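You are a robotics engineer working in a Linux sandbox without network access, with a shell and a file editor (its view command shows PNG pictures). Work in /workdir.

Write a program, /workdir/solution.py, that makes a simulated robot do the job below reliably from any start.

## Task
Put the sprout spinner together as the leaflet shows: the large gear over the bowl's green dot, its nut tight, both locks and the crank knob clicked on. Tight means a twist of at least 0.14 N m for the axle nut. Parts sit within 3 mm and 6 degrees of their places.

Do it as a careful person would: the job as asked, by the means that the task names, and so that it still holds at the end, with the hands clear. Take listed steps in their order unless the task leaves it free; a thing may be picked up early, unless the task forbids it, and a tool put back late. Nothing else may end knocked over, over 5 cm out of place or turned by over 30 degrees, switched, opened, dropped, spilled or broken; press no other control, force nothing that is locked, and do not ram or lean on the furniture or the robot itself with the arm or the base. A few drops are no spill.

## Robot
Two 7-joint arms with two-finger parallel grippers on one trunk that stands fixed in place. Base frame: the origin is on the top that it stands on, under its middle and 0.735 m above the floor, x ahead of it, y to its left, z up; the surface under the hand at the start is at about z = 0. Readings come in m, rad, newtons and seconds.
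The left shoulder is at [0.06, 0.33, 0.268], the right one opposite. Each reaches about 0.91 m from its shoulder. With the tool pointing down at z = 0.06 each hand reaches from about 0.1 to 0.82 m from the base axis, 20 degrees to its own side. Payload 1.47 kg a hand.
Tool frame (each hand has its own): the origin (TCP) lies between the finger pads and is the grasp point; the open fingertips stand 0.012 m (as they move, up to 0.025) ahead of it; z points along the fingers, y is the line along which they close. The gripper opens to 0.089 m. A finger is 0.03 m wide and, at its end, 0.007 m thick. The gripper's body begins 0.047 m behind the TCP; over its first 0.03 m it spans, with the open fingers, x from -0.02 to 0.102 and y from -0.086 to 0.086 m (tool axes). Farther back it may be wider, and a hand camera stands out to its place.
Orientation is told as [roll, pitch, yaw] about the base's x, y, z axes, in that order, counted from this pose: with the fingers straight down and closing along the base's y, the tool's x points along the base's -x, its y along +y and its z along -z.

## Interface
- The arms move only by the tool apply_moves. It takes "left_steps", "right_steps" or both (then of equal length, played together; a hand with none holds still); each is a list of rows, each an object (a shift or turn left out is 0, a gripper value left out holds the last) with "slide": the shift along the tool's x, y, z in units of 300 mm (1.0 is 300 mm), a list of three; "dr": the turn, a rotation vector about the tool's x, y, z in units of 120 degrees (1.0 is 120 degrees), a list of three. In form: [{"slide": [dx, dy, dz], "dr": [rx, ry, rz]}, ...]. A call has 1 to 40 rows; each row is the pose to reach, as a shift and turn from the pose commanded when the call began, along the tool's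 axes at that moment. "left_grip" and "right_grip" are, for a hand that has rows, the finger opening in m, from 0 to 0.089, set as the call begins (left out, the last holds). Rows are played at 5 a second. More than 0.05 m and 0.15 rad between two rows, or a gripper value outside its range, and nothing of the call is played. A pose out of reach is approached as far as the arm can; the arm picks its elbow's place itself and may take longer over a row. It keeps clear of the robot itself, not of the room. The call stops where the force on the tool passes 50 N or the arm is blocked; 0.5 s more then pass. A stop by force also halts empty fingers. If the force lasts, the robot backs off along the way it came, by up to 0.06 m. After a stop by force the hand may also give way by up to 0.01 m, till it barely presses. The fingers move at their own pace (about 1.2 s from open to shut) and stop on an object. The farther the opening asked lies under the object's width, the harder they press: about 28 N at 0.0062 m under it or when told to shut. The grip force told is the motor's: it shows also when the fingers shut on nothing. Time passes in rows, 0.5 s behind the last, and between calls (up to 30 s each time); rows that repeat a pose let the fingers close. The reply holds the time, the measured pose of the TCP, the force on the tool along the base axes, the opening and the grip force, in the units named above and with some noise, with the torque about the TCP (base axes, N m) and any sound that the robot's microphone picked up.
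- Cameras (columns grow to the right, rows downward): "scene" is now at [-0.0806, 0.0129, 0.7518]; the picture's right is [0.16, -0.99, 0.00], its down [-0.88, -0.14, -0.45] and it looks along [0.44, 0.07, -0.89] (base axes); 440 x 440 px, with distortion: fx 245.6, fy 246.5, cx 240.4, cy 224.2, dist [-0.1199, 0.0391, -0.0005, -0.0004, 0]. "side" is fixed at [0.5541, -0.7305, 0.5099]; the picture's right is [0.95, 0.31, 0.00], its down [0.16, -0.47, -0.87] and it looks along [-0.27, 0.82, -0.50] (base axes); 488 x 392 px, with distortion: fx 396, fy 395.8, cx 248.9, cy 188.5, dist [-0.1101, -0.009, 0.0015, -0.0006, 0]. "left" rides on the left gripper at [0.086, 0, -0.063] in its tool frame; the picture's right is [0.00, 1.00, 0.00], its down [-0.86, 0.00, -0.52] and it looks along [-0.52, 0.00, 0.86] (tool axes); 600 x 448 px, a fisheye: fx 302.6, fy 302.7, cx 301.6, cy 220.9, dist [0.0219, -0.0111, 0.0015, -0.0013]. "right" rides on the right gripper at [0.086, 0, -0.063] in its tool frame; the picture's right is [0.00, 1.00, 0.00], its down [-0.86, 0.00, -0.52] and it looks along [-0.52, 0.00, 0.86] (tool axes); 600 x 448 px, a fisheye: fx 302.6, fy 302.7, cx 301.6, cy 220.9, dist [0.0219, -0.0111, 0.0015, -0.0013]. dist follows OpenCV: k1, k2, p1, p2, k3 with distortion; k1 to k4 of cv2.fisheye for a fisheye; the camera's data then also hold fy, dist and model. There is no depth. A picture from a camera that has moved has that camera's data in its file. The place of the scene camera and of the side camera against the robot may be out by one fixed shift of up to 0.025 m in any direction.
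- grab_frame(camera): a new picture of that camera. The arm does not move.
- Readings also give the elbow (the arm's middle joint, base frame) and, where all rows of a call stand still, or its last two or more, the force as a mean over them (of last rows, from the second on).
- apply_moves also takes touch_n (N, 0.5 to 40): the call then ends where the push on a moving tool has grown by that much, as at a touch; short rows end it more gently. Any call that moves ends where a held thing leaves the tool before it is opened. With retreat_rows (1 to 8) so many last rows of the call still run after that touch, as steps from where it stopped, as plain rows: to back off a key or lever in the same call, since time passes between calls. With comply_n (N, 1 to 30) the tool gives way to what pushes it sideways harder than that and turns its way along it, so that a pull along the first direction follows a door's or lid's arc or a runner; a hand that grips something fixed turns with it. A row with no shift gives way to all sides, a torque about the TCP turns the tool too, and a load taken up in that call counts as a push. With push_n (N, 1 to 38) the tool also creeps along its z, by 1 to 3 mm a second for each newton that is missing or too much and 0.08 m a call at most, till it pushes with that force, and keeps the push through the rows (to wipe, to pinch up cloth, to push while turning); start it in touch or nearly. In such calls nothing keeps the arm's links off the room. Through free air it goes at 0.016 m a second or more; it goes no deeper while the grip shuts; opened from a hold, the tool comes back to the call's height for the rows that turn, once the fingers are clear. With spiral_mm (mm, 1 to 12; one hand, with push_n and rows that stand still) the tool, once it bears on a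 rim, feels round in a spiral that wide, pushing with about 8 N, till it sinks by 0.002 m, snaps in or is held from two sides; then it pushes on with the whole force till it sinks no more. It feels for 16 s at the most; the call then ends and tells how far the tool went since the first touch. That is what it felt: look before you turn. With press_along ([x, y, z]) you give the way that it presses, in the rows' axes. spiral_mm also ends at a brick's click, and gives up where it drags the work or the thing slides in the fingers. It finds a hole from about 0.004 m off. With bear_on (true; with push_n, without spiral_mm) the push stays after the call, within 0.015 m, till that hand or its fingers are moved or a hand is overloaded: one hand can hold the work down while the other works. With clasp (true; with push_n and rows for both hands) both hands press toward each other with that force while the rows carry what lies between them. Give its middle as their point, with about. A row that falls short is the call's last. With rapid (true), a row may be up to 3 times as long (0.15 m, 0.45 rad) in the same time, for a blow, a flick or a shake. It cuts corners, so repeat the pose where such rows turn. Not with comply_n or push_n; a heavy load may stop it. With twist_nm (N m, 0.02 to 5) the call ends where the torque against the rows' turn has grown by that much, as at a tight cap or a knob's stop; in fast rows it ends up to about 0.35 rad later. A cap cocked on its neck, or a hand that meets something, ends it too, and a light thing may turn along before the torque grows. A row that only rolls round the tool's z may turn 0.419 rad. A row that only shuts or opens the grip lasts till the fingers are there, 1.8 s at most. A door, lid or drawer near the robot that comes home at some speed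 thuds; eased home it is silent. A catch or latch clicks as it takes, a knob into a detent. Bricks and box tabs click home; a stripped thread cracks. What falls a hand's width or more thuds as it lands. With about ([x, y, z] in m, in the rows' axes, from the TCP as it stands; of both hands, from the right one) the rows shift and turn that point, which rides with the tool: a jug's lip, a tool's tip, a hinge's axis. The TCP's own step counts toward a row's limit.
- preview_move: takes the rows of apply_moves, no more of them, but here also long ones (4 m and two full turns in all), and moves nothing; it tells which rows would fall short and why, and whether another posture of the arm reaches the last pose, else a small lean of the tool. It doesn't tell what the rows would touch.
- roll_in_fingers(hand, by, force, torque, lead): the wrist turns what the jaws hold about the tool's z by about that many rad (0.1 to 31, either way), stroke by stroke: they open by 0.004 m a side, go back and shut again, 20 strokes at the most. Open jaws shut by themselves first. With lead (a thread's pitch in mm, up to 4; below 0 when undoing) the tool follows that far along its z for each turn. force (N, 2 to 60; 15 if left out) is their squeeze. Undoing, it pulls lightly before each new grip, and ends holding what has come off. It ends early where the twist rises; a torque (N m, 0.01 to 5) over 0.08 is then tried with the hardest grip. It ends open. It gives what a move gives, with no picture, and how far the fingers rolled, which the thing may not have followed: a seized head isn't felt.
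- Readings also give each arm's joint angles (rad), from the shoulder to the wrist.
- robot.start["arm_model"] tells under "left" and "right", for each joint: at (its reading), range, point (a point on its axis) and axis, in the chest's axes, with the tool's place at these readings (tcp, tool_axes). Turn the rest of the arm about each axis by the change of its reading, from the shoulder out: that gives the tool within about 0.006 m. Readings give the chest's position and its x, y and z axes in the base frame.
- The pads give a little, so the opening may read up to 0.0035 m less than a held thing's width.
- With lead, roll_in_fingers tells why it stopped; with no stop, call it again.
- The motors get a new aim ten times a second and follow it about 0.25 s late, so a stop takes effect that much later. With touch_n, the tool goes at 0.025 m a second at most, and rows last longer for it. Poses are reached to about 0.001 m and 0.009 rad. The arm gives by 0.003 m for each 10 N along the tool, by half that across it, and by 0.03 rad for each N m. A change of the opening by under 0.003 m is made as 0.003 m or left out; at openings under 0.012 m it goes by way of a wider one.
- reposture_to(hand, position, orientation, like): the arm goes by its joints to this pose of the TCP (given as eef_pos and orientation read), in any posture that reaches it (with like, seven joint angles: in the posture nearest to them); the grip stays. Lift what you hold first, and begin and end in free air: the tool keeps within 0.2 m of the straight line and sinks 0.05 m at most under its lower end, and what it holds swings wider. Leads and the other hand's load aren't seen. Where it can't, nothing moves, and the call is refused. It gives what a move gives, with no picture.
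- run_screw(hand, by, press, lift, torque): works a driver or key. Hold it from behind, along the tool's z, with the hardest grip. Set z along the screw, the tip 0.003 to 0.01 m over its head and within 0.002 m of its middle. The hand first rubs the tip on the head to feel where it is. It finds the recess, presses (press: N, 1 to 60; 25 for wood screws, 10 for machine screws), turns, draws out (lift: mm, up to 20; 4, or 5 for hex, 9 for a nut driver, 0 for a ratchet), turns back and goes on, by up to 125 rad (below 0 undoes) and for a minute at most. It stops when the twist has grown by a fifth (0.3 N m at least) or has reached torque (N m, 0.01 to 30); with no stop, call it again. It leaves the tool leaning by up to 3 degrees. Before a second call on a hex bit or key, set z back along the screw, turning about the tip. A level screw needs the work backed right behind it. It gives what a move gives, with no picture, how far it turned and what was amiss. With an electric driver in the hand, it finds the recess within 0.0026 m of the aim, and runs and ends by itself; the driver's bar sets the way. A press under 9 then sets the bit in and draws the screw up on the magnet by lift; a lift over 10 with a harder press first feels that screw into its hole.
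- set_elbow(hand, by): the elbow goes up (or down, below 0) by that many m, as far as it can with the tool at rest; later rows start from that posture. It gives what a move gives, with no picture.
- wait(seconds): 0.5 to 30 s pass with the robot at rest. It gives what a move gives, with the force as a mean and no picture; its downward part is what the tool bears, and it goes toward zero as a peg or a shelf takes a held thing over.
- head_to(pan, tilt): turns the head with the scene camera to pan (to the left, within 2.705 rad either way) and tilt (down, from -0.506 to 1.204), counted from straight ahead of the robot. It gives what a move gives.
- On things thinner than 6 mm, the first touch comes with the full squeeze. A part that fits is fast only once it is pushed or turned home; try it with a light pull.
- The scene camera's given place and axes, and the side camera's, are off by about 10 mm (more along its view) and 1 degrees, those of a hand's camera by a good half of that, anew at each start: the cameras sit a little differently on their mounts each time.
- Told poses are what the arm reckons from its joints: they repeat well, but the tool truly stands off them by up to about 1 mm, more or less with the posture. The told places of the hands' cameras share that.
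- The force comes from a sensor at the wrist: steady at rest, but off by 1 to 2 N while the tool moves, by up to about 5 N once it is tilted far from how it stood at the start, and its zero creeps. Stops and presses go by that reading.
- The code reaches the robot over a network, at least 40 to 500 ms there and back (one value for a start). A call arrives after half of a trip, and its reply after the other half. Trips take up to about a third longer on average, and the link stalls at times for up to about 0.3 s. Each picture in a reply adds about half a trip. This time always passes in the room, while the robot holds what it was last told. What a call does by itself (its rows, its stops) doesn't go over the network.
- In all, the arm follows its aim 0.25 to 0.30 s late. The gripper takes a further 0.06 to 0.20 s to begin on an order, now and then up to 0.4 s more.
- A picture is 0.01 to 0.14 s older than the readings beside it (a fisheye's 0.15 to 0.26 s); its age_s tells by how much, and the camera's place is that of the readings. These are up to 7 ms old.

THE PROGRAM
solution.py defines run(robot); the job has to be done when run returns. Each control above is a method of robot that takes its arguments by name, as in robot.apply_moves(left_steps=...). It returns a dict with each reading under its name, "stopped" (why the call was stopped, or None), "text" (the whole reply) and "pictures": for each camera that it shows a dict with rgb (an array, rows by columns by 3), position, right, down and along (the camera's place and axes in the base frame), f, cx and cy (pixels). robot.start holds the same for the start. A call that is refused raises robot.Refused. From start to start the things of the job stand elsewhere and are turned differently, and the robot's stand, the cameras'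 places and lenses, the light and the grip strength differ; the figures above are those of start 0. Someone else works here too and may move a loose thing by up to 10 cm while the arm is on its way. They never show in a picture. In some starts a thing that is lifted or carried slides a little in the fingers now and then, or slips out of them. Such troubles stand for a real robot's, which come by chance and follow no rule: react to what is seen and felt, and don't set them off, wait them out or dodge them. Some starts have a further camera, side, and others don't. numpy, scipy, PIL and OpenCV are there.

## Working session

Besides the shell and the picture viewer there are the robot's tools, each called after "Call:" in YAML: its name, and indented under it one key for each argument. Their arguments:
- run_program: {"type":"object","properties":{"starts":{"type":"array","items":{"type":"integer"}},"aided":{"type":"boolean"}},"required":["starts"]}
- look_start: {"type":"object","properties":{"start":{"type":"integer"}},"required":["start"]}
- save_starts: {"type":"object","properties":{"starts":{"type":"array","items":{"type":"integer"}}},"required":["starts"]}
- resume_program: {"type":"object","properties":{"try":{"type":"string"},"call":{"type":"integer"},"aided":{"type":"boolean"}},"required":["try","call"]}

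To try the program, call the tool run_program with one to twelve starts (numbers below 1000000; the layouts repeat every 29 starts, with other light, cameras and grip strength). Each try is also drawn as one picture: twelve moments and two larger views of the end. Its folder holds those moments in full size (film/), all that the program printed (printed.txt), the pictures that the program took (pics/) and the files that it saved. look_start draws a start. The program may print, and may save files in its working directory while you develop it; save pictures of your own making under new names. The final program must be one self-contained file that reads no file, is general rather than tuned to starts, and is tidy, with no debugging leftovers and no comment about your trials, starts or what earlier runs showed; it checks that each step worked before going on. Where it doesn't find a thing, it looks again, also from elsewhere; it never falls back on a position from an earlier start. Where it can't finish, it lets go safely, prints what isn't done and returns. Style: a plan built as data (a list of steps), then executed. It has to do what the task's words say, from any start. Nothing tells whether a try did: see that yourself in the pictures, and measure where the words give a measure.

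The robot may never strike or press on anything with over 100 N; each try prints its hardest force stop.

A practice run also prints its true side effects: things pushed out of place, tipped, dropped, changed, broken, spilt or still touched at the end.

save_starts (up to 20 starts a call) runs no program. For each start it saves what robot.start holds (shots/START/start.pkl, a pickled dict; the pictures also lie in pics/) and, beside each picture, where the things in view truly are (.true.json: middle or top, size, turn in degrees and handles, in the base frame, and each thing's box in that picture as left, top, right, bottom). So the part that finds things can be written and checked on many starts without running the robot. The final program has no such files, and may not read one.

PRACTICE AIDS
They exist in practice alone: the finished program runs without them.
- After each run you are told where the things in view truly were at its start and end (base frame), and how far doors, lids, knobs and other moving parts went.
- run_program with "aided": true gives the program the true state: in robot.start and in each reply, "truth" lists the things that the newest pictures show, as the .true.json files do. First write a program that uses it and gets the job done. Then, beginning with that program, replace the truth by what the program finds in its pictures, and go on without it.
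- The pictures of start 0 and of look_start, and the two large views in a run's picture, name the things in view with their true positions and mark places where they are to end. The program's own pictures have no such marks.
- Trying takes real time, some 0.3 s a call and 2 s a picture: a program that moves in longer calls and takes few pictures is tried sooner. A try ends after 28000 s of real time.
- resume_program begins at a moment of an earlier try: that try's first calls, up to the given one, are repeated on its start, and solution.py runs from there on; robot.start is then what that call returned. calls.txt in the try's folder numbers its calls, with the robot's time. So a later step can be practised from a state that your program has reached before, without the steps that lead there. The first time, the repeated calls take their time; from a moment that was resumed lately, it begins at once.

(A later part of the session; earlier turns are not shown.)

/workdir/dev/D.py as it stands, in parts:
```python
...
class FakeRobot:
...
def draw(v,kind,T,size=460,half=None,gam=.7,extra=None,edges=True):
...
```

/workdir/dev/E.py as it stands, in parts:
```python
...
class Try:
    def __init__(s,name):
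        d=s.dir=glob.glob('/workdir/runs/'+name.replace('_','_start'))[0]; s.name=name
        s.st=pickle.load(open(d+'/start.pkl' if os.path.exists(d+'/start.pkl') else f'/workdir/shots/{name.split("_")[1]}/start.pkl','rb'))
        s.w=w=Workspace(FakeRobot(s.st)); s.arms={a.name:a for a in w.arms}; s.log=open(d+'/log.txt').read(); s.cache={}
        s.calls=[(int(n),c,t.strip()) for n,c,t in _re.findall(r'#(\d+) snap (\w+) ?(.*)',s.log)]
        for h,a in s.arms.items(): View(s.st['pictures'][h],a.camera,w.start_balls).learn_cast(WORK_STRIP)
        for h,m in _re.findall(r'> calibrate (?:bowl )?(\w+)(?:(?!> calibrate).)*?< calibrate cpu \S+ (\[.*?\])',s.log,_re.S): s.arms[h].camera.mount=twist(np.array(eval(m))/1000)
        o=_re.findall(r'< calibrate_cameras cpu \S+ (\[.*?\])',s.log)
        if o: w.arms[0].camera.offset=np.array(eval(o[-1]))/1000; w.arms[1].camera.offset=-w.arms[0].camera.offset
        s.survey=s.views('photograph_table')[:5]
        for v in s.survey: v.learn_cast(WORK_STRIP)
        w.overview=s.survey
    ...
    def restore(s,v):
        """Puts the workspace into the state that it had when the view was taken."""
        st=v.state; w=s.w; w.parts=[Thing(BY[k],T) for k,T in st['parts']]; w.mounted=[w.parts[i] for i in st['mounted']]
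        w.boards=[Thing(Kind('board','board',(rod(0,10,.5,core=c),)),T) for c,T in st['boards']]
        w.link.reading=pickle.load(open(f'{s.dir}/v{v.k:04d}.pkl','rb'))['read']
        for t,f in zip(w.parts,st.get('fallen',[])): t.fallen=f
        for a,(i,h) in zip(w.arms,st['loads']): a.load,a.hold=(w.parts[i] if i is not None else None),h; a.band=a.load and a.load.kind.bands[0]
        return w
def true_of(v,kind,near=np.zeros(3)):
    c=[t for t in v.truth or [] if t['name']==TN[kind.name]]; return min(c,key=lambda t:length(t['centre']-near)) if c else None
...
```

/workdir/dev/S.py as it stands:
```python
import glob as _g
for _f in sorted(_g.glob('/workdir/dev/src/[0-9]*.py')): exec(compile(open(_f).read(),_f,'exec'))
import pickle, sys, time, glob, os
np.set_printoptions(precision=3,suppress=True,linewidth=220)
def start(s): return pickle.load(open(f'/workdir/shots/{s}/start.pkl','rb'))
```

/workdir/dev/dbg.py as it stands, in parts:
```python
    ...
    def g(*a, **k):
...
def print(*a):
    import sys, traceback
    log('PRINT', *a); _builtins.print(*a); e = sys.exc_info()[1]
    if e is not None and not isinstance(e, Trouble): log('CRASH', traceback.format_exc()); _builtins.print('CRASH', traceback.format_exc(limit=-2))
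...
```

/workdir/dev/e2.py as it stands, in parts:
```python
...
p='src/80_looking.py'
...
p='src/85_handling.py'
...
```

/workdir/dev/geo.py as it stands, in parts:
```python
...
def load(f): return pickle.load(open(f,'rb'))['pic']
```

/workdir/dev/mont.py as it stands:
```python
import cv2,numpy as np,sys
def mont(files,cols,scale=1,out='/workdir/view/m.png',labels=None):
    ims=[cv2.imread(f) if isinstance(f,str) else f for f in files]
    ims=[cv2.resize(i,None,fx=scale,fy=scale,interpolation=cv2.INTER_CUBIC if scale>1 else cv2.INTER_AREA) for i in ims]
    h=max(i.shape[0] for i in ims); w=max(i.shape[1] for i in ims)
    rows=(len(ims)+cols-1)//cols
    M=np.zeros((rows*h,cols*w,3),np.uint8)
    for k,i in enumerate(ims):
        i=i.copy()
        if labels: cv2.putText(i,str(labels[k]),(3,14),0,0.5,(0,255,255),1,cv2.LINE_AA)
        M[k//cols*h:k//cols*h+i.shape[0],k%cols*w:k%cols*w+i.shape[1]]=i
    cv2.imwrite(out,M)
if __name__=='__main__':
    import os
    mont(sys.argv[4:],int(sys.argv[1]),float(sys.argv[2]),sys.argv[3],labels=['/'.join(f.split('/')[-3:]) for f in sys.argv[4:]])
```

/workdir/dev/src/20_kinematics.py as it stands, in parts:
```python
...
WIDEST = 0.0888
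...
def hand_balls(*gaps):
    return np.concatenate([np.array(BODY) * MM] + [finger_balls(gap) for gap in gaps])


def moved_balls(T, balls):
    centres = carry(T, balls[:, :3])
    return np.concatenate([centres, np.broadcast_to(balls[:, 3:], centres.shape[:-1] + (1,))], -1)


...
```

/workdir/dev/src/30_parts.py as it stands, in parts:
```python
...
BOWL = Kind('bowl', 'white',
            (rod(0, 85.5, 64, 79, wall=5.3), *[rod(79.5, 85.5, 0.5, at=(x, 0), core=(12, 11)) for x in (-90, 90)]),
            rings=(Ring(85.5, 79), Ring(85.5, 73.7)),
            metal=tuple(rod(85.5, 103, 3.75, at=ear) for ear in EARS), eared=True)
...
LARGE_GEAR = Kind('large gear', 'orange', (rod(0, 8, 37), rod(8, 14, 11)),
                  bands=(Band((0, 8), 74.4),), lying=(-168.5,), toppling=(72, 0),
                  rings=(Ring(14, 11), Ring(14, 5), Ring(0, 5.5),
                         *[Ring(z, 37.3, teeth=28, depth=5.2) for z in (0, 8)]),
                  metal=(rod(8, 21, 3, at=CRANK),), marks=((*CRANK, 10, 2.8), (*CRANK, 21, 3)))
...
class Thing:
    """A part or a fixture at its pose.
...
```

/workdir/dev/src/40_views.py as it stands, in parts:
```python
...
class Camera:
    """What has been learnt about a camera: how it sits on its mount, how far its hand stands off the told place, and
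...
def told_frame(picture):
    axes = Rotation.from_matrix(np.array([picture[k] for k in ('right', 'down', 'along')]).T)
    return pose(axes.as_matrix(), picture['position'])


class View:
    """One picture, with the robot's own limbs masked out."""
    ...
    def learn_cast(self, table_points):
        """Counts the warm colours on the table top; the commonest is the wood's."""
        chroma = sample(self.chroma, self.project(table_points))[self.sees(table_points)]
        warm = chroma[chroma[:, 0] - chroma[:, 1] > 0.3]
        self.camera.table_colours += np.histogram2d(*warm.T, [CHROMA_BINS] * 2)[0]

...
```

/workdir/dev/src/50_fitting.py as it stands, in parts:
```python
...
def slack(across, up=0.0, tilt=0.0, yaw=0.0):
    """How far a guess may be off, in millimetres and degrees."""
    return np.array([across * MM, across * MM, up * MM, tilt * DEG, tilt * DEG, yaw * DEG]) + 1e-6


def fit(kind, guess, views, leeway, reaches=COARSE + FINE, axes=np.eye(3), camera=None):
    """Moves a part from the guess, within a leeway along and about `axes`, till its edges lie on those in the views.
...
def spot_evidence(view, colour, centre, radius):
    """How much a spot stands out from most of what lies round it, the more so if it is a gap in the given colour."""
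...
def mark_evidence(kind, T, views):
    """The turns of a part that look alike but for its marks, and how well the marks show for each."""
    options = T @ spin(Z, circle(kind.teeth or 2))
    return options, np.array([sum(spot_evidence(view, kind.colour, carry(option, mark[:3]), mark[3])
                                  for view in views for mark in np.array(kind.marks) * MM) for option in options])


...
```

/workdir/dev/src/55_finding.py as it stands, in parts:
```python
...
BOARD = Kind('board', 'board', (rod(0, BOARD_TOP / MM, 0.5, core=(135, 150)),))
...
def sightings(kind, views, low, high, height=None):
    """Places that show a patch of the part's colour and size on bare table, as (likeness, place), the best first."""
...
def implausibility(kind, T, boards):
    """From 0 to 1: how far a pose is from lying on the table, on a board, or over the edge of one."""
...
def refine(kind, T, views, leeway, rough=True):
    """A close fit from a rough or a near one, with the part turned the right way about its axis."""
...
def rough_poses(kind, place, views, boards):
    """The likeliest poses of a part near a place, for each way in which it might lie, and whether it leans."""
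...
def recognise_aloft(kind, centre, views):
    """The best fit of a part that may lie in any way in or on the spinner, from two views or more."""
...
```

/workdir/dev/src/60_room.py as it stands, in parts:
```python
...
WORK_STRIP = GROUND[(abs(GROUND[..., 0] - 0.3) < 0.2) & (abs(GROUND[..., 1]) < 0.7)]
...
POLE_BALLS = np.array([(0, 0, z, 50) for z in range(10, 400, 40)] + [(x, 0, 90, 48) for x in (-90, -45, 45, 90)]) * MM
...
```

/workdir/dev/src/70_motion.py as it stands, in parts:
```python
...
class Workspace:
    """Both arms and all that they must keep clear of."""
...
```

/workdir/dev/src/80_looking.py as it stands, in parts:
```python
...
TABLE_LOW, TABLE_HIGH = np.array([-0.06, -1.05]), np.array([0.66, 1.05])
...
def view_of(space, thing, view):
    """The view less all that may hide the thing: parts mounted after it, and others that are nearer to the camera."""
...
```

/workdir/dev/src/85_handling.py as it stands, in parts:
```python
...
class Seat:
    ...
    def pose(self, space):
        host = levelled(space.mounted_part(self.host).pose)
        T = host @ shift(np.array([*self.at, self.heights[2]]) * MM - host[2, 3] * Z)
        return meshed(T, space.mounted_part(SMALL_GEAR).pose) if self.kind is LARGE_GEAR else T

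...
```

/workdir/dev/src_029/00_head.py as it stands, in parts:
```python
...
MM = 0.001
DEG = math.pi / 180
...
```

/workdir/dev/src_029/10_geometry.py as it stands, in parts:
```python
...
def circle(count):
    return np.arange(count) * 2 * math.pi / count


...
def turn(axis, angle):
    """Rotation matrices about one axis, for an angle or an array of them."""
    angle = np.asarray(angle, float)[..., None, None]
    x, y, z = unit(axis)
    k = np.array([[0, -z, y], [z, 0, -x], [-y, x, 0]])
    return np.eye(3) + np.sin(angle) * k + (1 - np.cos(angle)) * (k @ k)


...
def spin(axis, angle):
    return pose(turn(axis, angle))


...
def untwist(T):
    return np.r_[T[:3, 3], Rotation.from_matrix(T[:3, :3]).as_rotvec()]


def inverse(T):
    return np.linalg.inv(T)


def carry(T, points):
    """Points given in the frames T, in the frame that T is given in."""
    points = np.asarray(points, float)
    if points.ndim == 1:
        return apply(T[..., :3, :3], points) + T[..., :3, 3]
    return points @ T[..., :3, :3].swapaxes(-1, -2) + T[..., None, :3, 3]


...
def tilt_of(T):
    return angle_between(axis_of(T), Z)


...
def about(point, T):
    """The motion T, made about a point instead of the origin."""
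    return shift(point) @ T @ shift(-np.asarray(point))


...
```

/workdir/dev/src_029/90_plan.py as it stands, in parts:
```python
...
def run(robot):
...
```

```bash
cd /workdir; cat dev/D.py | head -60; ls runs/030_start150/pics | grep png | tr '\n' ' ' | sed 's/.png//g'; cat runs/030_start150/pics/004_left.json | head -c 700; awk '{print $4}' runs/030_start150/calls.txt | sort | uniq -c
```

```text
from S import *
from mont import mont
RUNS={int(d.split('start')[-1]):d for d in sorted(glob.glob('/workdir/runs/017_*')+glob.glob('/workdir/runs/020_*')+glob.glob('/workdir/runs/021_*')+glob.glob('/workdir/runs/022_*')) if os.path.exists(d+'/truth.pkl')}
class FakeRobot:
    Refused=Exception
    def __init__(s,st): s.start=st
class Run:
    def __init__(s,n):
        d=s.dir=RUNS[n] if isinstance(n,int) else '/workdir/runs/'+n; s.n=n; s.st=pickle.load(open(d+'/start.pkl','rb'))
        s.truth=pickle.load(open(d+'/truth.pkl','rb')) if os.path.exists(d+'/truth.pkl') else None
        s.w=w=Workspace(FakeRobot(s.st)); s.cams={a.name:a.camera for a in w.arms}; s.arms={a.name:a for a in w.arms}
        s.first={k:View(p,s.cams.get(k) or Camera(),w.robot_balls()) for k,p in s.st['pictures'].items()}
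        for v in s.first.values(): v.learn_cast(WORK_STRIP)
        s.raw={int(f[-8:-4]):pickle.load(open(f,'rb')) for f in sorted(glob.glob(d+'/v*.pkl'))}; s.cache={}
        s.survey=s.views('survey')
        for v in s.survey: v.learn_cast(WORK_STRIP)
    def view(s,k):
        if k not in s.cache:
            x=s.raw[k]; s.w.link.reading=x['read']; v=View(x['pic'],s.cams.get(x['cam']) or Camera(),s.w.robot_balls())
            v.truth,v.tag,v.cam,v.k,v.tool=x['truth'],x['tag'],x['cam'],k,s.arms[x['cam']].tool if x['cam'] in s.arms else None; s.cache[k]=v
        return s.cache[k]
    def views(s,tag,cam=None): return [s.view(k) for k,x in s.raw.items() if x['tag'].startswith(tag) and cam in (None,x['cam'])]
    def tags(s): return list(dict.fromkeys(x['tag'] for x in s.raw.values()))
    def true(s,name): return s.truth[name]
def bgr(v): return np.ascontiguousarray(v.rgb[:,:,::-1])
def show_room(r,k=2):
    im=cv2.applyColorMap(np.uint8(np.clip(r.heights/.35,0,1)*255),cv2.COLORMAP_VIRIDIS); im[r.table]=(120,160,200)
    return cv2.resize(im[::-1,::-1][:110],None,fx=k,fy=k,interpolation=cv2.INTER_NEAREST)
def draw(v,kind,T,size=460,half=None,gam=.7,extra=None,edges=True):
    c=v.project(carry(T,kind.middle)); half=half or max(kind.extent*v.scale(carry(T,kind.middle))*1.25,20); k=size/2/half
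    M=np.array([[k,0,size/2-k*c[0]],[0,k,size/2-k*c[1]]])
    im=cv2.warpAffine(v.rgb[:,:,::-1],M,(size,size),flags=cv2.INTER_CUBIC).astype(np.float32)
    im=np.ascontiguousarray((255*np.clip(im/max(np.percentile(im,99.5),1),0,1)**gam).astype(np.uint8))
    e=Edges(kind,T,v,2)
    if len(e.points) and edges:
        e.search(2)
        for p,m,o in zip(e.uv,e.match,e.outer):
            q=M@np.r_[p,1]; cv2.circle(im,tuple(int(x*16) for x in q),20,(0,255,0) if m>.3 else (255,0,255),-1,cv2.LINE_AA,4)
    for s in kind.metal*edges:
        for p in v.project(carry(T,s.rims[0].reshape(-1,3))):
            q=M@np.r_[p,1]; cv2.circle(im,tuple(int(x*16) for x in q),12,(255,255,0),-1,cv2.LINE_AA,4)
    if extra: cv2.putText(im,extra,(3,size-6),0,.42,(0,255,255),1,cv2.LINE_AA)
    return im
def tpose(t,kind):
    c=np.array(t['centre']); return pose(turn(Z,t['yaw']*DEG),[c[0],c[1],t['foot_top_z'][0]])
def calibrate(r,verbose=False):
    T=tpose(r.true('spinner bowl')[0],BOWL); out={}
    for h in r.cams:
        vs=r.views('calib',h)+[v for v in r.survey if v.cam==h]; r.cams[h].mount=pose()
        f=fit(BOWL,T,vs,np.array([5*MM,5*MM,1e-5,1e-5,1e-5,.05]),(16,12,8,6,5,3,2,2,1.5),camera=r.cams[h]); out[h]=f
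        if verbose: print(r.n,h,len(vs),'err',((place_of(f.pose)-place_of(T))*1000).round(1),round((yaw_of(f.pose)-yaw_of(T))/DEG,1),'mount',(untwist(r.cams[h].mount)*1000).round(1),'q',round(f.quality,2))
    return out
def calibrated(n):
    r=Run(n); f=f'/tmp/cal_{n}.pkl'
    if not os.path.exists(f): calibrate(r); pickle.dump({h:c.mount for h,c in r.cams.items()},open(f,'wb'))
    for h,m in pickle.load(open(f,'rb')).items(): r.cams[h].mount=m
    for v in r.cache.values(): v.mask_robot()
    return r
000_left 000_right 000_scene 000_side 004_left 006_left 010_left 014_right 016_right 020_left 023_left 025_left 028_left 030_left 035_right 037_right 040_right 042_right 044_right 047_right 049_right 053_left 059_right 061_right 068_left 084_right 087_right 094_left 105_left 122_right 128_left 131_left 137_right 142_right 153_right 169_left 173_right 178_right 180_right 185_right 196_right 201_left 203_left 209_right 222_right 228_left 232_left 238_right 241_right 251_right 268_right 273_right 277_right 286_right 304_right 310_left 317_left 329_left 341_left 345_right 349_right 351_right 354_right 369_left 373_right 376_right 387_right 389_right 395_left 406_left 430_right 433_left 435_left 437_left 439_left 442_left 445_left 447_left 451_right 454_right 456_right 460_right 462_right 465_left 470_right 476_left 485_left 509_left 535_left 543_right 548_left 552_left 562_left 571_left 575_right 580_left 590_left 614_left 636_left 640_right 645_left 648_right 651_left 654_left 656_left 659_right 662_left 666_right 671_left 678_left 699_left 701_left 703_left 705_left 707_left 710_left 713_left 717_left 722_right 726_right 728_right 730_right 732_right 734_right 738_left 740_left 743_right 747_left 755_left 778_right 780_right 783_left 786_right 788_right 791_left 794_left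 796_left 800_right 805_left 808_left 816_left 839_left 866_left 875_right 878_right 880_right 882_right 884_right 887_left 891_right 896_left 903_left 923_left 928_right 930_right 934_left 937_right 940_left 942_left 944_left {"position": [0.2703, 0.1991, 0.4351], "right": [-0.3436, 0.9391, -0.0061], "down": [0.9286, 0.3407, 0.1474], "along": [0.1405, 0.045, -0.9891], "f": 302.6, "cx": 301.6, "cy": 220.9, "fy": 302.7, "dist": [0.0219, -0.0111, 0.0015, -0.0013], "model": "fisheye", "age_s": 0.192}    397 apply_moves
    156 grab_frame
    327 reposture_to
```

```bash
cd /workdir/dev; cat mont.py; cat > t120.py <<'EOF'
import sys,glob,cv2,numpy as np
from mont import mont
d='/workdir/runs/'+sys.argv[1].replace('_','_start')+'/pics/'
fs=[f for f in sorted(glob.glob(d+'*.png')) if int(sys.argv[2])<=int(f.split('/')[-1][:3])<=int(sys.argv[3])]
ims=[]
for f in fs:
    im=cv2.resize(cv2.imread(f)[:390,60:540],(320,260),interpolation=cv2.INTER_AREA); cv2.putText(im,f.split('/')[-1][:5],(3,15),0,.5,(0,255,255),1); ims.append(im)
while len(ims)%5: ims.append(ims[0]*0)
cv2.imwrite('/workdir/view/m.png',np.vstack([np.hstack(ims[i:i+5]) for i in range(0,len(ims),5)]))
EOF
python t120.py 030_150 369 545
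```

```text
import cv2,numpy as np,sys
def mont(files,cols,scale=1,out='/workdir/view/m.png',labels=None):
    ims=[cv2.imread(f) if isinstance(f,str) else f for f in files]
    ims=[cv2.resize(i,None,fx=scale,fy=scale,interpolation=cv2.INTER_CUBIC if scale>1 else cv2.INTER_AREA) for i in ims]
    h=max(i.shape[0] for i in ims); w=max(i.shape[1] for i in ims)
    rows=(len(ims)+cols-1)//cols
    M=np.zeros((rows*h,cols*w,3),np.uint8)
    for k,i in enumerate(ims):
        i=i.copy()
        if labels: cv2.putText(i,str(labels[k]),(3,14),0,0.5,(0,255,255),1,cv2.LINE_AA)
        M[k//cols*h:k//cols*h+i.shape[0],k%cols*w:k%cols*w+i.shape[1]]=i
    cv2.imwrite(out,M)
if __name__=='__main__':
    import os
    mont(sys.argv[4:],int(sys.argv[1]),float(sys.argv[2]),sys.argv[3],labels=['/'.join(f.split('/')[-3:]) for f in sys.argv[4:]])
```

View /workdir/view/m.png

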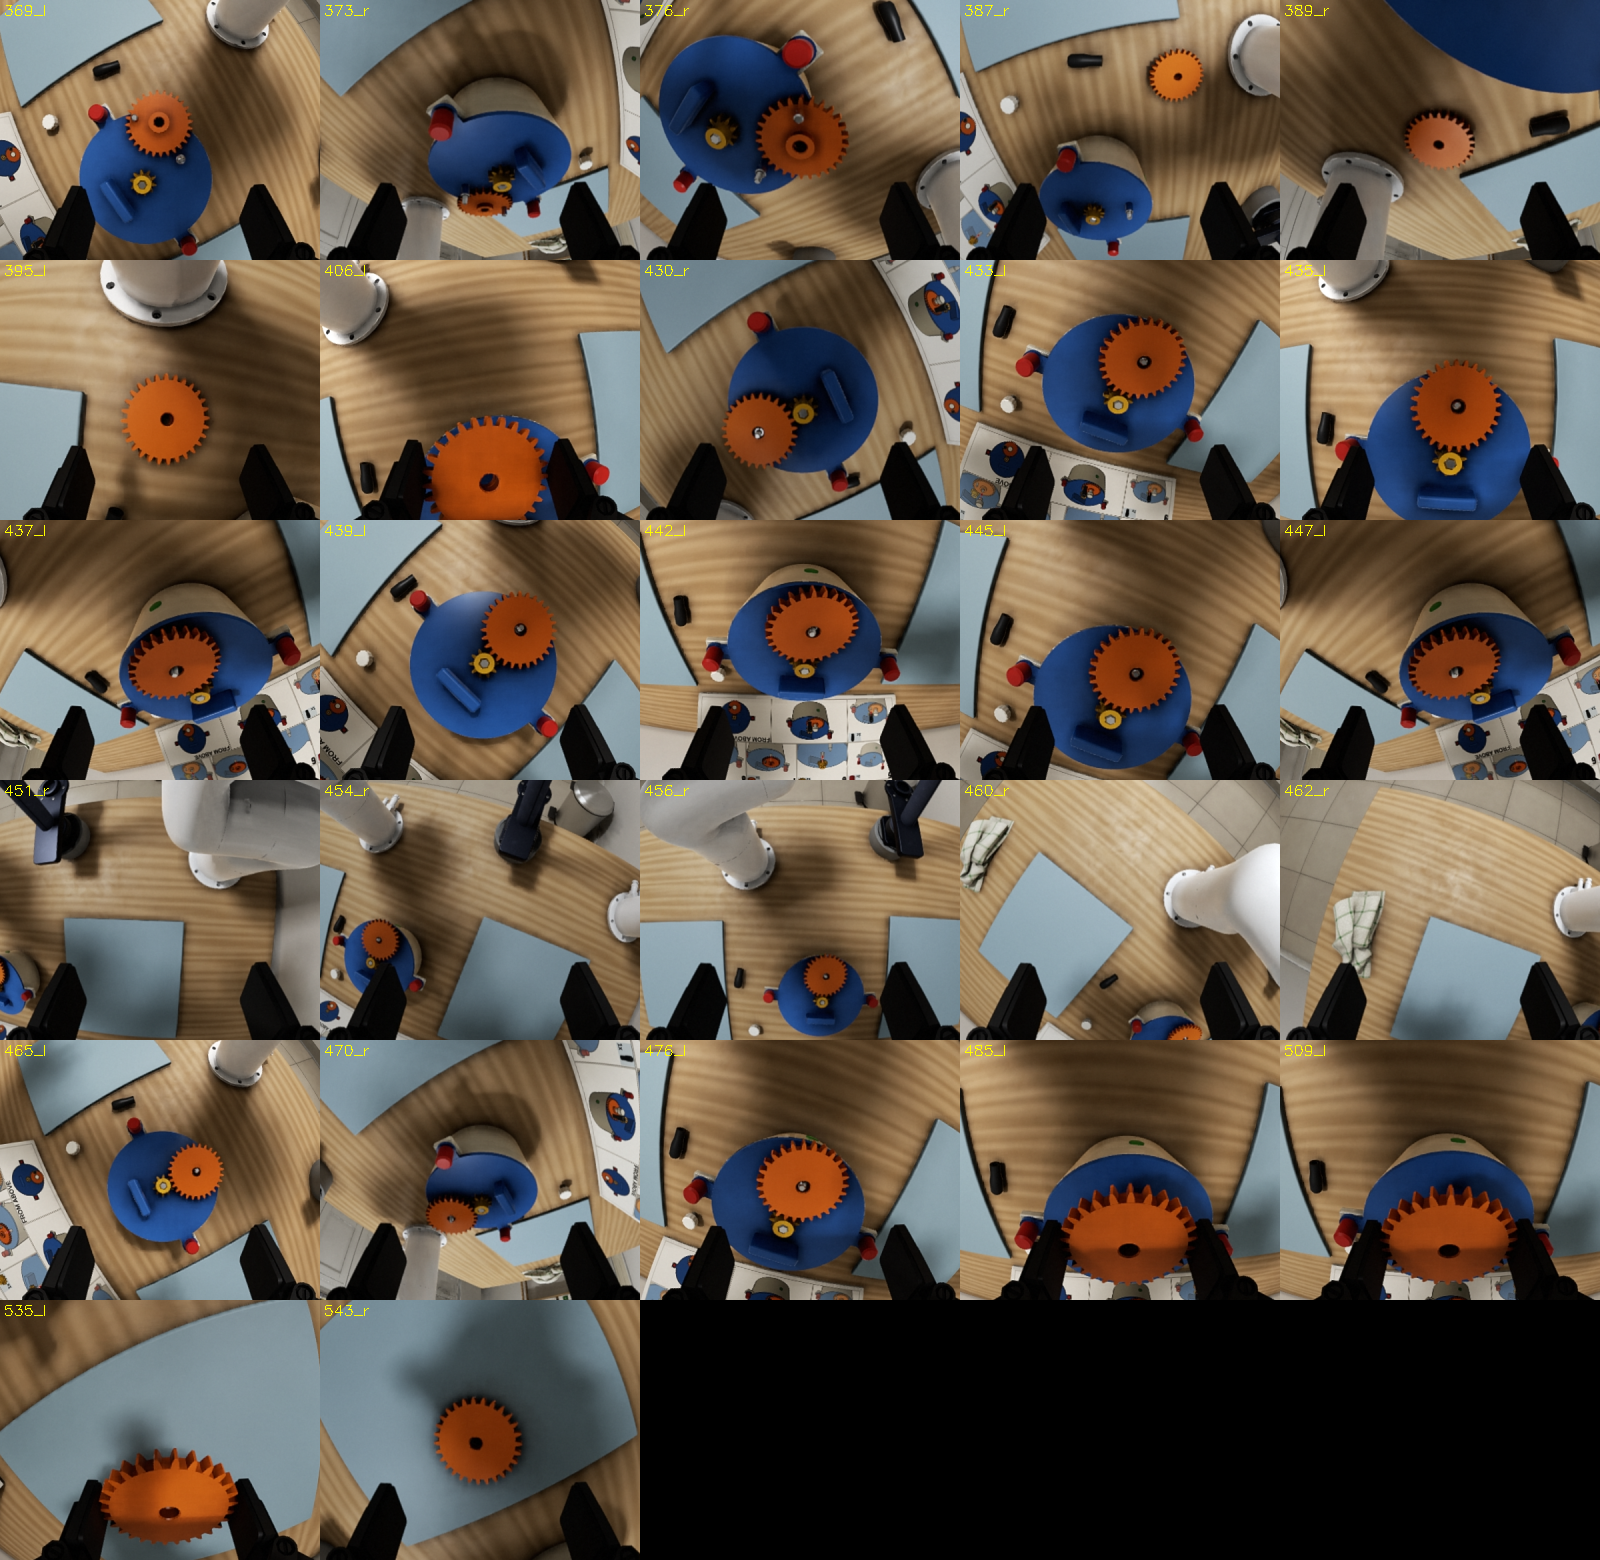

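```bash
cd /workdir/dev; grep -l "RELAY72" ../runs/*/log.txt; grep -h -E "< (locate|best_nearby).*large gear.* tilt 1[5-8][0-9]" ../runs/*/log.txt | head; cat t40.py; cat S.py
```

```text
../runs/026_start21/log.txt
< best_nearby cpu 0.9 q 0.27 large gear mid[167.1, -392.4, 14.0] tilt 180.0 yaw -97.1 ERR[-0.9, 0.6, -8.5] ttilt 13 tyaw -84.0
< best_nearby cpu 0.7 q 0.09 large gear mid[409.5, -348.5, 14.0] tilt 180.0 yaw 0.0 ERR[35.5, 8.5, 1.5] ttilt 177 tyaw 68.0
< best_nearby cpu 1.3 q 0.66 large gear mid[372.5, -357.7, 14.0] tilt 180.0 yaw 0.0 ERR[-1.5, -0.7, 1.5] ttilt 177 tyaw 68.0
< locate cpu 6.1 large gear mid[372.5, -357.7, 14.0] tilt 180.0 yaw 0.0 ERR[-1.5, -0.7, 1.5] ttilt 177 tyaw 68.0
< best_nearby cpu 0.6 q 0.56 large gear mid[373.3, -357.7, 14.0] tilt 180.0 yaw 90.0 ERR[-0.7, -0.7, 1.5] ttilt 177 tyaw 68.0
< best_nearby cpu 1.0 q 0.57 large gear mid[373.2, -356.9, 11.5] tilt 176.9 yaw -136.6 ERR[-0.7, 0.3, -1.0] ttilt 177 tyaw 68.0
< locate cpu 6.4 large gear mid[373.2, -356.9, 11.5] tilt 176.9 yaw -136.6 ERR[-0.7, 0.3, -1.0] ttilt 177 tyaw 68.0
< best_nearby cpu 0.9 q 0.56 large gear mid[373.5, -357.0, 11.6] tilt 177.5 yaw -111.2 ERR[-0.4, 0.2, -0.9] ttilt 177 tyaw 68.0
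< locate cpu 5.5 large gear mid[373.5, -357.0, 11.6] tilt 177.5 yaw -111.2 ERR[-0.4, 0.2, -0.9] ttilt 177 tyaw 68.0
< best_nearby cpu 0.9 q 0.58 large gear mid[373.6, -357.1, 14.0] tilt 180.0 yaw 0.0 ERR[-0.4, -0.1, 1.5] ttilt 177 tyaw 68.0
exec(open('/workdir/dev/S.py').read())
from mock import Mock
import traceback
G=globals()
BYNAME={k.name:k for k in PARTS}
class M(Mock):
    def apply_moves(s,**k):
        r=Mock.apply_moves(s,**k); r['stopped']=None
        for h in s.c:
            if k.get(h+'_grip')==0: r[h+'_finger_gap']=s.width
        return r
    def reposture_to(s,**k): r=Mock.reposture_to(s,**k); r['stopped']=None; return r
    def grab_frame(s,camera): return Mock.grab_frame(s,camera)
def world(n):
    d=pickle.load(open(f'/tmp/world_{n}.pkl','rb')); m=M(G,d['st']); w=Workspace(m)
    w.parts=[Thing(BYNAME[k],T) for k,T in d['parts']]; w.boards=[Thing(Kind('board','board',(rod(0,10,.5,core=c),)),T) for c,T in d['boards']]
    w.room=Room.__new__(Room); w.room.rough=False; w.room.heights,w.room.table=d['heights'],d['table']
    w.room.field=(ndimage.distance_transform_edt(d['heights'][...,None]<=np.arange(0,TALLEST+.2,CELL))-.5)*CELL
    w.mounted=[next(t for t in w.parts if t.kind is BOWL)]
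    return m,w
class FV:
    def __init__(s,arm): s.eye=place_of(arm.tool@arm.lens)
Workspace.snap=lambda w,arm: FV(arm)
def view_of(space,thing,view): return view
def locate(space,thing):
    if getattr(thing,'after',None) is not None: thing.pose,thing.after=thing.after,None
    if getattr(thing,'put',0): thing.pose=shift(Z*(ground_at(space.boards,thing.middle)-thing.bottom))@thing.pose
    look_twice(space,thing)
pd=put_down
def put_down(space,arm,site): arm.load.put=1; arm.load.after=site.after; pd(space,arm,site)
def fit(kind,T,*a,**k): return Fit(T,.5,1)
def slide_on(arm,seat,target): arm.go(target@inverse(arm.hold)); return True
def secure(space): pass
def refine(kind,T,*a,**k): return Fit(T,.5,1)
def mark_evidence(*a): return None,np.array([0,1,3.])
def inspect(space,thing,seat): look_twice(space,thing); return True
def lean(kind,G): return f'{math.atan2(-(G[:3,2]@np.cross(G[:3,1],Z)),-G[2,2])/DEG:.0f}'
nm=next_move
def next_move(space,thing,seat):
    t0=time.time(); arm,band,tool,site=nm(space,thing,seat); space.link.robot.width=band.shut; g=inverse(thing.pose)@tool; k=thing.kind
    c=carry(inverse(g),np.array([*band.at,np.mean(band.z)])*MM)
    OUT.append(f"{k.name[:5]}:{arm.name[0]}{'*'*k.bands.index(band)} a{lean(k,g)} u{c[0]*1000:.0f} d{(fingertip(band.shut)-c[2])*1000:.0f} t{tilt_of(tool@spin(X,math.pi))/DEG:.0f}"+('' if site is seat else f' RELAY{tilt_of(site.pose)/DEG:.0f}')+(f' [{time.time()-t0:.0f}s]' if time.time()-t0>3 else ''))
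    return arm,band,tool,site
tr=Workspace.travel
def travel(s,arm,target,then=()):
    try: tr(s,arm,target,then)
    except Trouble as e:
        goal=arm.chain.posture(target)
        if goal is not None and os.environ.get('V'):
            print('travel failed',e,OUT[-1:],'load',arm.load and arm.load.kind.name,arm.q.round(2),goal.round(2),'ends',s.posture_clearance(arm,np.array([arm.q,goal])))
            print('  routes',np.array([s.route_clearance(arm,st)*1000 for st in arm.routes(goal)]).round().astype(int))
        raise
Workspace.travel=travel
if __name__=='__main__':
  for n in map(int,sys.argv[1:]):
    m,w=world(n); OUT=[]; t0=time.time()
    for t in w.parts:
        if os.environ.get('FLIP') and t.kind in (SMALL_GEAR,LARGE_GEAR):
            t.pose=resting_pose(t.kind,attitude((180 if t.kind.small else -168.5)*DEG,n),t.middle*[1,1,0],ground_at(w.boards,t.middle))
    for step in [s for s in PLAN if s.action is mount]:
        seat=copy.copy(step.arguments[0]); up=seat.finish is screw_tight
        for w.failures in range(5):
            try:
                fin=seat.finish; s2=Seat(seat.kind,seat.host,seat.at,seat.heights,rest,seat.sweep,seat.travel)
                object.__setattr__(s2,'site',seat.site); mount(w,s2); break
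            except Trouble as e:
                OUT.append(f'!!{e}'); recover(w)
        else: break
    print(n,f'sim {m.r["time"]:.0f} cpu {time.time()-t0:.0f}',' | '.join(OUT), 'setbacks',len(w.setbacks))
import glob as _g
for _f in sorted(_g.glob('/workdir/dev/src/[0-9]*.py')): exec(compile(open(_f).read(),_f,'exec'))
import pickle, sys, time, glob, os
np.set_printoptions(precision=3,suppress=True,linewidth=220)
def start(s): return pickle.load(open(f'/workdir/shots/{s}/start.pkl','rb'))
```

```bash
cd /workdir/dev; cat > P.py <<'EOF'
"""Views from the pics folder of a plain run."""
from D import *
import json
ST=start(0); W0=Workspace(FakeRobot(ST))
class Plain:
    def __init__(s,name,bowl=None,calib=()):
        s.dir='/workdir/runs/'+name.replace('_','_start')+'/pics/'; s.cams={h:Camera() for h in ('left','right')}; s.cache={}
        s.files={int(f.split('/')[-1][:3]):f for f in sorted(glob.glob(s.dir+'*.png')) if not f.split('/')[-1].startswith('000')}
        ks=sorted(s.files); s.survey=[s.view(k) for k in ks[:5]]
        for v in s.survey: v.learn_cast(WORK_STRIP)
        f=f'/tmp/pcal_{name}.pkl'
        if bowl is not None and not os.path.exists(f):
            for h,c in s.cams.items():
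                vs=[s.view(k) for k in (calib or ks[5:15]) if s.view(k).cam==h]
                r=fit(BOWL,bowl,vs,slack(3,0,0,2),(16,12,8,6,5,3,2,2,1.5),camera=c); print(h,len(vs),r.quality,untwist(c.mount)*1000)
            pickle.dump({h:c.mount for h,c in s.cams.items()},open(f,'wb'))
        if os.path.exists(f):
            for h,m in pickle.load(open(f,'rb')).items(): s.cams[h].mount=m
    def view(s,k,gap=WIDEST):
        if k not in s.cache:
            f=s.files[k]; p=json.load(open(f[:-3]+'json')); p['rgb']=np.ascontiguousarray(cv2.imread(f)[:,:,::-1]); h=f.split('_')[-1][:-4]
            tool=told_frame(p)@inverse(W0.arms[h=='right'].lens)
            v=View(p,s.cams[h],np.concatenate([W0.columns,POLE_BALLS,moved_balls(tool,hand_balls(gap))])); v.cam,v.k,v.tool=h,k,tool; s.cache[k]=v
        return s.cache[k]
EOF
cat > t121.py <<'EOF'
from P import *
r=Plain('030_150',pose(turn(Z,-86*DEG),[.341,-.171,0]))
boards=[Thing(BOARD,pose(turn(Z,a*DEG),[x,y,0])) for x,y,a in ((.338,.116,-92),(.34,-.52,-90))]
ims=[]
for ks in ((387,),(387,389),(543,),(543,548)):
    vs=[r.view(k) for k in ks]
    place=sightings(LARGE_GEAR,vs,TABLE_LOW,TABLE_HIGH,0.014)[0][1]; print(ks,place)
    for guess,leaning in rough_poses(LARGE_GEAR,place,vs,boards):
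        f=refine(LARGE_GEAR,guess,vs,slack(3,3*leaning,10*leaning,10)); ev=np.sort(mark_evidence(LARGE_GEAR,f.pose,vs)[1])[-3:]
        print(f'  guess {tilt_of(guess)/DEG:.0f} {leaning} -> tilt {tilt_of(f.pose)/DEG:.1f} q {f.quality:.2f} impl {implausibility(LARGE_GEAR,f.pose,boards):.2f}',carry(f.pose,LARGE_GEAR.middle)*1000,ev)
        if ks==(387,389) and leaning: ims+=[draw(v,LARGE_GEAR,f.pose,300,extra=f'{tilt_of(f.pose)/DEG:.0f} {f.quality:.2f}') for v in vs]
mont(ims,4)
EOF
python t121.py
```

```text
left 5 0.7345344352282805 [-5.448  2.028  2.342 -0.689 13.214  1.485]
right 5 0.638176685724766 [-0.715  4.559  7.878 -3.481 -3.92   6.247]
(387,) [ 0.204 -0.31   0.014]
  guess 0 False -> tilt 0.0 q 0.43 impl 0.00 [ 203.907 -311.775    7.   ] [0.476 0.495 0.497]
  guess 0 True -> tilt 2.5 q 0.44 impl 0.27 [ 203.943 -311.783    6.912] [0.482 0.486 0.495]
  guess 180 False -> tilt 180.0 q 0.34 impl 0.00 [ 207.499 -315.279   14.   ] [1.015 1.501 1.76 ]
  guess 180 True -> tilt 169.9 q 0.54 impl 0.00 [ 206.987 -314.224   11.081] [1.054 1.06  1.184]
  guess 169 False -> tilt 168.5 q 0.67 impl 0.00 [ 205.093 -313.07     9.333] [0.924 1.038 1.102]
  guess 169 True -> tilt 167.2 q 0.70 impl 0.00 [ 205.013 -313.069    8.498] [0.925 1.023 1.154]
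  guess 169 False -> tilt 168.5 q 0.67 impl 0.00 [ 205.093 -313.07     9.333] [0.924 1.038 1.102]
  guess 169 True -> tilt 167.2 q 0.70 impl 0.00 [ 205.013 -313.069    8.498] [0.925 1.023 1.154]
(387, 389) [ 0.2   -0.306  0.014]
  guess 0 False -> tilt 0.0 q 0.37 impl 0.00 [ 203.665 -311.727    7.   ] [0.866 0.87  0.881]
  guess 0 True -> tilt 2.9 q 0.38 impl 0.00 [ 204.038 -311.859    8.192] [0.802 0.811 0.841]
  guess 180 False -> tilt 180.0 q 0.27 impl 0.00 [ 206.125 -310.322   14.   ] [1.417 1.584 1.613]
  guess 180 True -> tilt 175.6 q 0.28 impl 0.00 [ 206.163 -311.917   14.386] [1.077 1.418 1.466]
  guess 169 False -> tilt 168.5 q 0.66 impl 0.89 [ 204.788 -312.132    9.333] [1.363 1.557 1.644]
  guess 169 True -> tilt 167.5 q 0.68 impl 1.00 [ 204.367 -312.612    7.588] [1.477 1.482 1.803]
  guess 169 False -> tilt 168.5 q 0.66 impl 0.89 [ 204.788 -312.132    9.333] [1.363 1.557 1.644]
  guess 169 True -> tilt 167.5 q 0.68 impl 1.00 [ 204.367 -312.612    7.588] [1.477 1.482 1.803]
(543,) [0.328 0.058 0.014]
  guess 0 False -> tilt 0.0 q 0.33 impl 0.00 [326.275  58.985  17.   ] [0.166 0.191 0.216]
  guess 0 True -> tilt 4.9 q 0.37 impl 0.91 [326.215  58.988  16.871] [0.174 0.195 0.225]
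  guess 180 False -> tilt 180.0 q 0.33 impl 0.00 [326.024  60.041  24.   ] [0.153 0.159 0.176]
  guess 180 True -> tilt 167.6 q 0.69 impl 1.00 [327.619  58.707  17.652] [0.151 0.151 0.154]
  guess 169 False -> tilt 168.5 q 0.35 impl 1.00 [328.153  60.413  19.333] [0.144 0.151 0.161]
  guess 169 True -> tilt 167.6 q 0.69 impl 1.00 [327.566  58.654  17.358] [0.15  0.151 0.156]
  guess 169 False -> tilt 168.5 q 0.35 impl 1.00 [328.153  60.413  19.333] [0.144 0.151 0.161]
  guess 169 True -> tilt 167.6 q 0.69 impl 1.00 [327.566  58.654  17.358] [0.15  0.151 0.156]
(543, 548) [0.332 0.058 0.014]
  guess 0 False -> tilt 0.0 q 0.32 impl 0.00 [326.532  59.268  17.   ] [0.207 0.267 0.288]
  guess 0 True -> tilt 3.3 q 0.33 impl 0.00 [326.679  59.297  18.185] [0.232 0.247 0.285]
  guess 180 False -> tilt 180.0 q 0.30 impl 0.00 [325.933  60.135  24.   ] [0.198 0.213 0.214]
  guess 180 True -> tilt 176.8 q 0.32 impl 0.00 [325.878  59.796  23.626] [0.197 0.216 0.222]
  guess 169 False -> tilt 168.5 q 0.49 impl 1.00 [326.591  58.376  19.333] [0.238 0.254 0.258]
  guess 169 True -> tilt 168.0 q 0.71 impl 1.00 [327.516  58.922  17.296] [0.202 0.211 0.25 ]
  guess 169 False -> tilt 168.5 q 0.49 impl 1.00 [326.591  58.376  19.333] [0.238 0.254 0.258]
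  guess 169 True -> tilt 168.0 q 0.71 impl 1.00 [327.516  58.922  17.296] [0.202 0.211 0.25 ]
```

View /workdir/view/m.png

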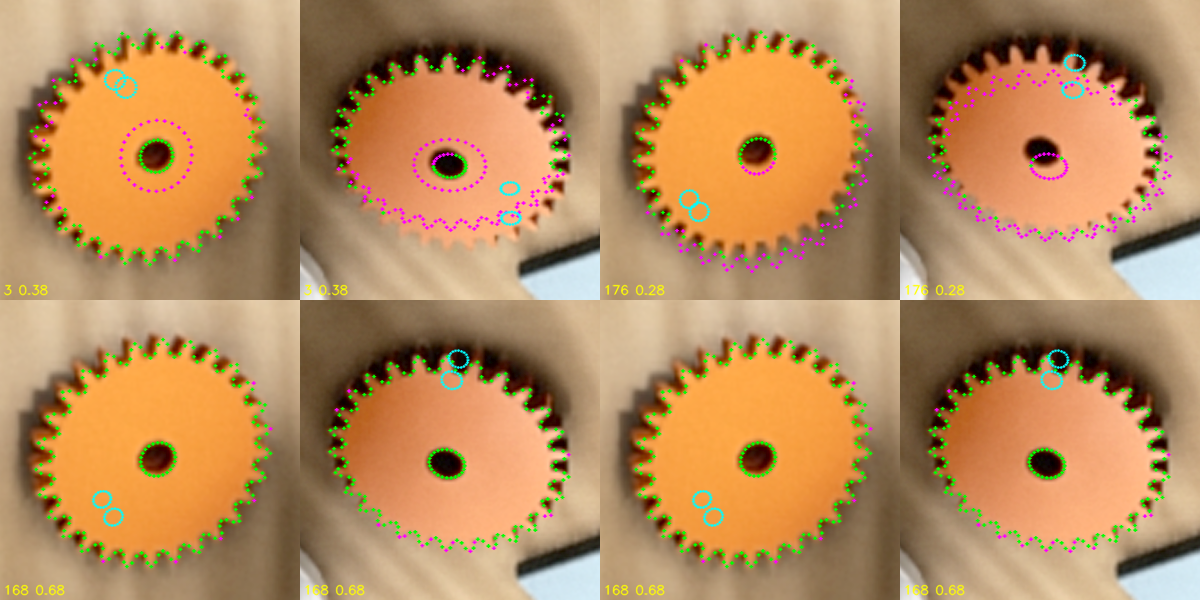

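```bash
cd /workdir/dev; cat > t122.py <<'EOF'
from E import *
import sys
out=[]
for d in sorted(glob.glob('/workdir/runs/02[6-9]_start*')):
    if not os.path.exists(d+'/log.txt'): continue
    name=d.split('/')[-1].replace('start','')
    try: t=Try(name)
    except Exception as e: continue
    # the pick_up snap after each locate of the large gear holds the located pose
    for m in _re.finditer(r'> locate large gear(.*?)< locate (cpu|TROUBLE)',t.log,_re.S) if (_re:=__import__('re')) else []:
        if m[2]!='cpu': continue
        ks=[int(k) for k in _re.findall(r'#(\d+) snap',m[1])][-2:]
        nxt=[k for k,c,tag in t.calls if k>ks[-1]][:1]
        if not nxt: continue
        v=t.view(nxt[0]); w=t.restore(v); g=next(p for p in w.parts if p.kind is LARGE_GEAR)
        vs=[view_of(w,g,t.view(k)) for k in ks]; tt=true_of(t.view(ks[0]),LARGE_GEAR)
        for x in vs: x.maps={}; x.truth=x.state=None
        out.append((name,ks,g.pose,tt and tt.get('tilt',0),vs))
print(len(out))
def ev(T,vs):
    if T[2,2]<0: T=T@about(4*MM*Z,spin(X,math.pi))
    opts=T@spin(Z,circle(28))
    return np.array([[[spot_evidence(v,'orange',carry(o,m[:3]),m[3]) for o in opts] for m in np.array(LARGE_GEAR.marks)*MM] for v in vs])
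res=[(n,ks,tilt_of(T)/DEG,tt,ev(T,vs)) for n,ks,T,tt,vs in out]
pickle.dump(res,open('/tmp/pin.pkl','wb'))
EOF
timeout 560 python t122.py
```

```text
55
```

```bash
cd /workdir/dev; cat > t123.py <<'EOF'
from P import *
res=pickle.load(open('/tmp/pin.pkl','rb'))
r=Plain('030_150',pose())
def ev(T,vs):
    if T[2,2]<0: T=T@about(4*MM*Z,spin(X,math.pi))
    opts=T@spin(Z,circle(28))
    return np.array([[[spot_evidence(v,'orange',carry(o,m[:3]),m[3]) for o in opts] for m in np.array(LARGE_GEAR.marks)*MM] for v in vs])
for ks,g in (((387,389),None),((543,548),None),((435,437),1),((445,447),1),((465,470),1),((369,373),1)):
    vs=[r.view(k) for k in ks]
    if g: f=recognise_aloft(LARGE_GEAR,np.array([.335,-.175,.05]),vs)
    else:
        place=sightings(LARGE_GEAR,vs,TABLE_LOW,TABLE_HIGH,0.014)[0][1]
        f=max((refine(LARGE_GEAR,guess,vs,slack(3,3*leaning,10*leaning,10)) for guess,leaning in rough_poses(LARGE_GEAR,place,vs,[Thing(BOARD,pose(turn(Z,0),[.338,.116,0]))])),key=lambda f:f.quality)
    res.append((f'150 q{f.quality:.2f} z{f.pose[2,3]*1000:.0f}',ks,tilt_of(f.pose)/DEG,None,ev(f.pose,vs)))
rows=[]
for n,ks,tl,tt,e in res:
    low=e[:,0].sum(0); both=e.sum((0,1))
    rows.append((low.max(),f'{n} {ks} tilt {tl:.0f} true {tt} low {low.max():.2f} med {np.median(low):.2f} per view {e[:,0,both.argmax()].round(2)} both {both.max():.2f} p80 {np.percentile(both,80):.2f}'))
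rows.sort()
for _,s in rows[:24]: print(s)
print(np.percentile([a for a,_ in rows],[25,50,75,100]))
EOF
python t123.py
```

```text
150 q0.71 z24 (543, 548) tilt 168 true None low 0.13 med 0.07 per view [0.01 0.07] both 0.70 p80 0.57
150 q0.33 z94 (445, 447) tilt 3 true None low 0.14 med 0.05 per view [0.05 0.02] both 2.18 p80 0.69
150 q0.37 z103 (435, 437) tilt 4 true None low 0.15 med 0.06 per view [0.02 0.05] both 1.34 p80 0.61
150 q0.62 z100 (465, 470) tilt 10 true None low 0.15 med 0.06 per view [0.02 0.06] both 0.54 p80 0.22
026_21 [310, 314] tilt 168 true 168 low 0.16 med 0.06 per view [0.04 0.08] both 0.54 p80 0.27
150 q0.68 z14 (387, 389) tilt 168 true None low 0.44 med 0.23 per view [0.07 0.12] both 0.96 p80 0.80
028_125 [299, 303] tilt 24 true 21 low 0.89 med 0.23 per view [0.63 0.26] both 2.30 p80 1.58
027_56 [254, 257] tilt 15 true 15 low 0.90 med 0.14 per view [0.9 0. ] both 2.87 p80 0.64
028_121 [294, 296] tilt 9 true 9 low 1.03 med 0.11 per view [1.03 0.  ] both 2.25 p80 0.64
026_29 [265, 267] tilt 0 true 0 low 1.08 med 0.29 per view [0.46 0.62] both 2.67 p80 0.82
029_135 [285, 288] tilt 9 true 9 low 1.16 med 0.25 per view [0.37 0.79] both 2.00 p80 0.95
027_38 [265, 267] tilt 12 true 12 low 1.23 med 0.40 per view [1.23 0.  ] both 2.45 p80 1.19
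029_129 [263, 268] tilt 9 true 9 low 1.28 med 0.49 per view [0.51 0.77] both 2.76 p80 1.18
028_116 [242, 244] tilt 0 true 0 low 1.30 med 0.17 per view [0.88 0.42] both 3.13 p80 0.72
028_123 [278, 280] tilt 11 true 11 low 1.31 med 0.08 per view [0.48 0.83] both 2.51 p80 0.63
028_118 [265, 267] tilt 9 true 9 low 1.32 med 0.32 per view [0.31 1.01] both 2.50 p80 1.03
026_36 [301, 303] tilt 11 true 11 low 1.35 med 0.09 per view [0.61 0.75] both 2.82 p80 0.58
029_137 [259, 261] tilt 9 true 9 low 1.39 med 0.10 per view [0.79 0.6 ] both 4.08 p80 0.77
026_21 [268, 270] tilt 0 true 0 low 1.43 med 0.28 per view [0.72 0.71] both 4.46 p80 0.69
028_127 [257, 262] tilt 9 true 8 low 1.52 med 0.35 per view [0.68 0.84] both 3.51 p80 1.12
027_48 [284, 287] tilt 9 true 9 low 1.64 med 0.22 per view [0.75 0.89] both 2.45 p80 0.93
029_130 [256, 258] tilt 9 true 9 low 1.78 med 0.46 per view [0.71 1.06] both 4.29 p80 1.50
028_120 [258, 260] tilt 9 true 8 low 1.98 med 0.27 per view [0.93 0.68] both 4.15 p80 0.72
026_21 [250, 252] tilt 9 true 9 low 2.03 med 0.17 per view [1.3  0.73] both 5.37 p80 1.24
[1.318 2.203 2.789 4.243]
```

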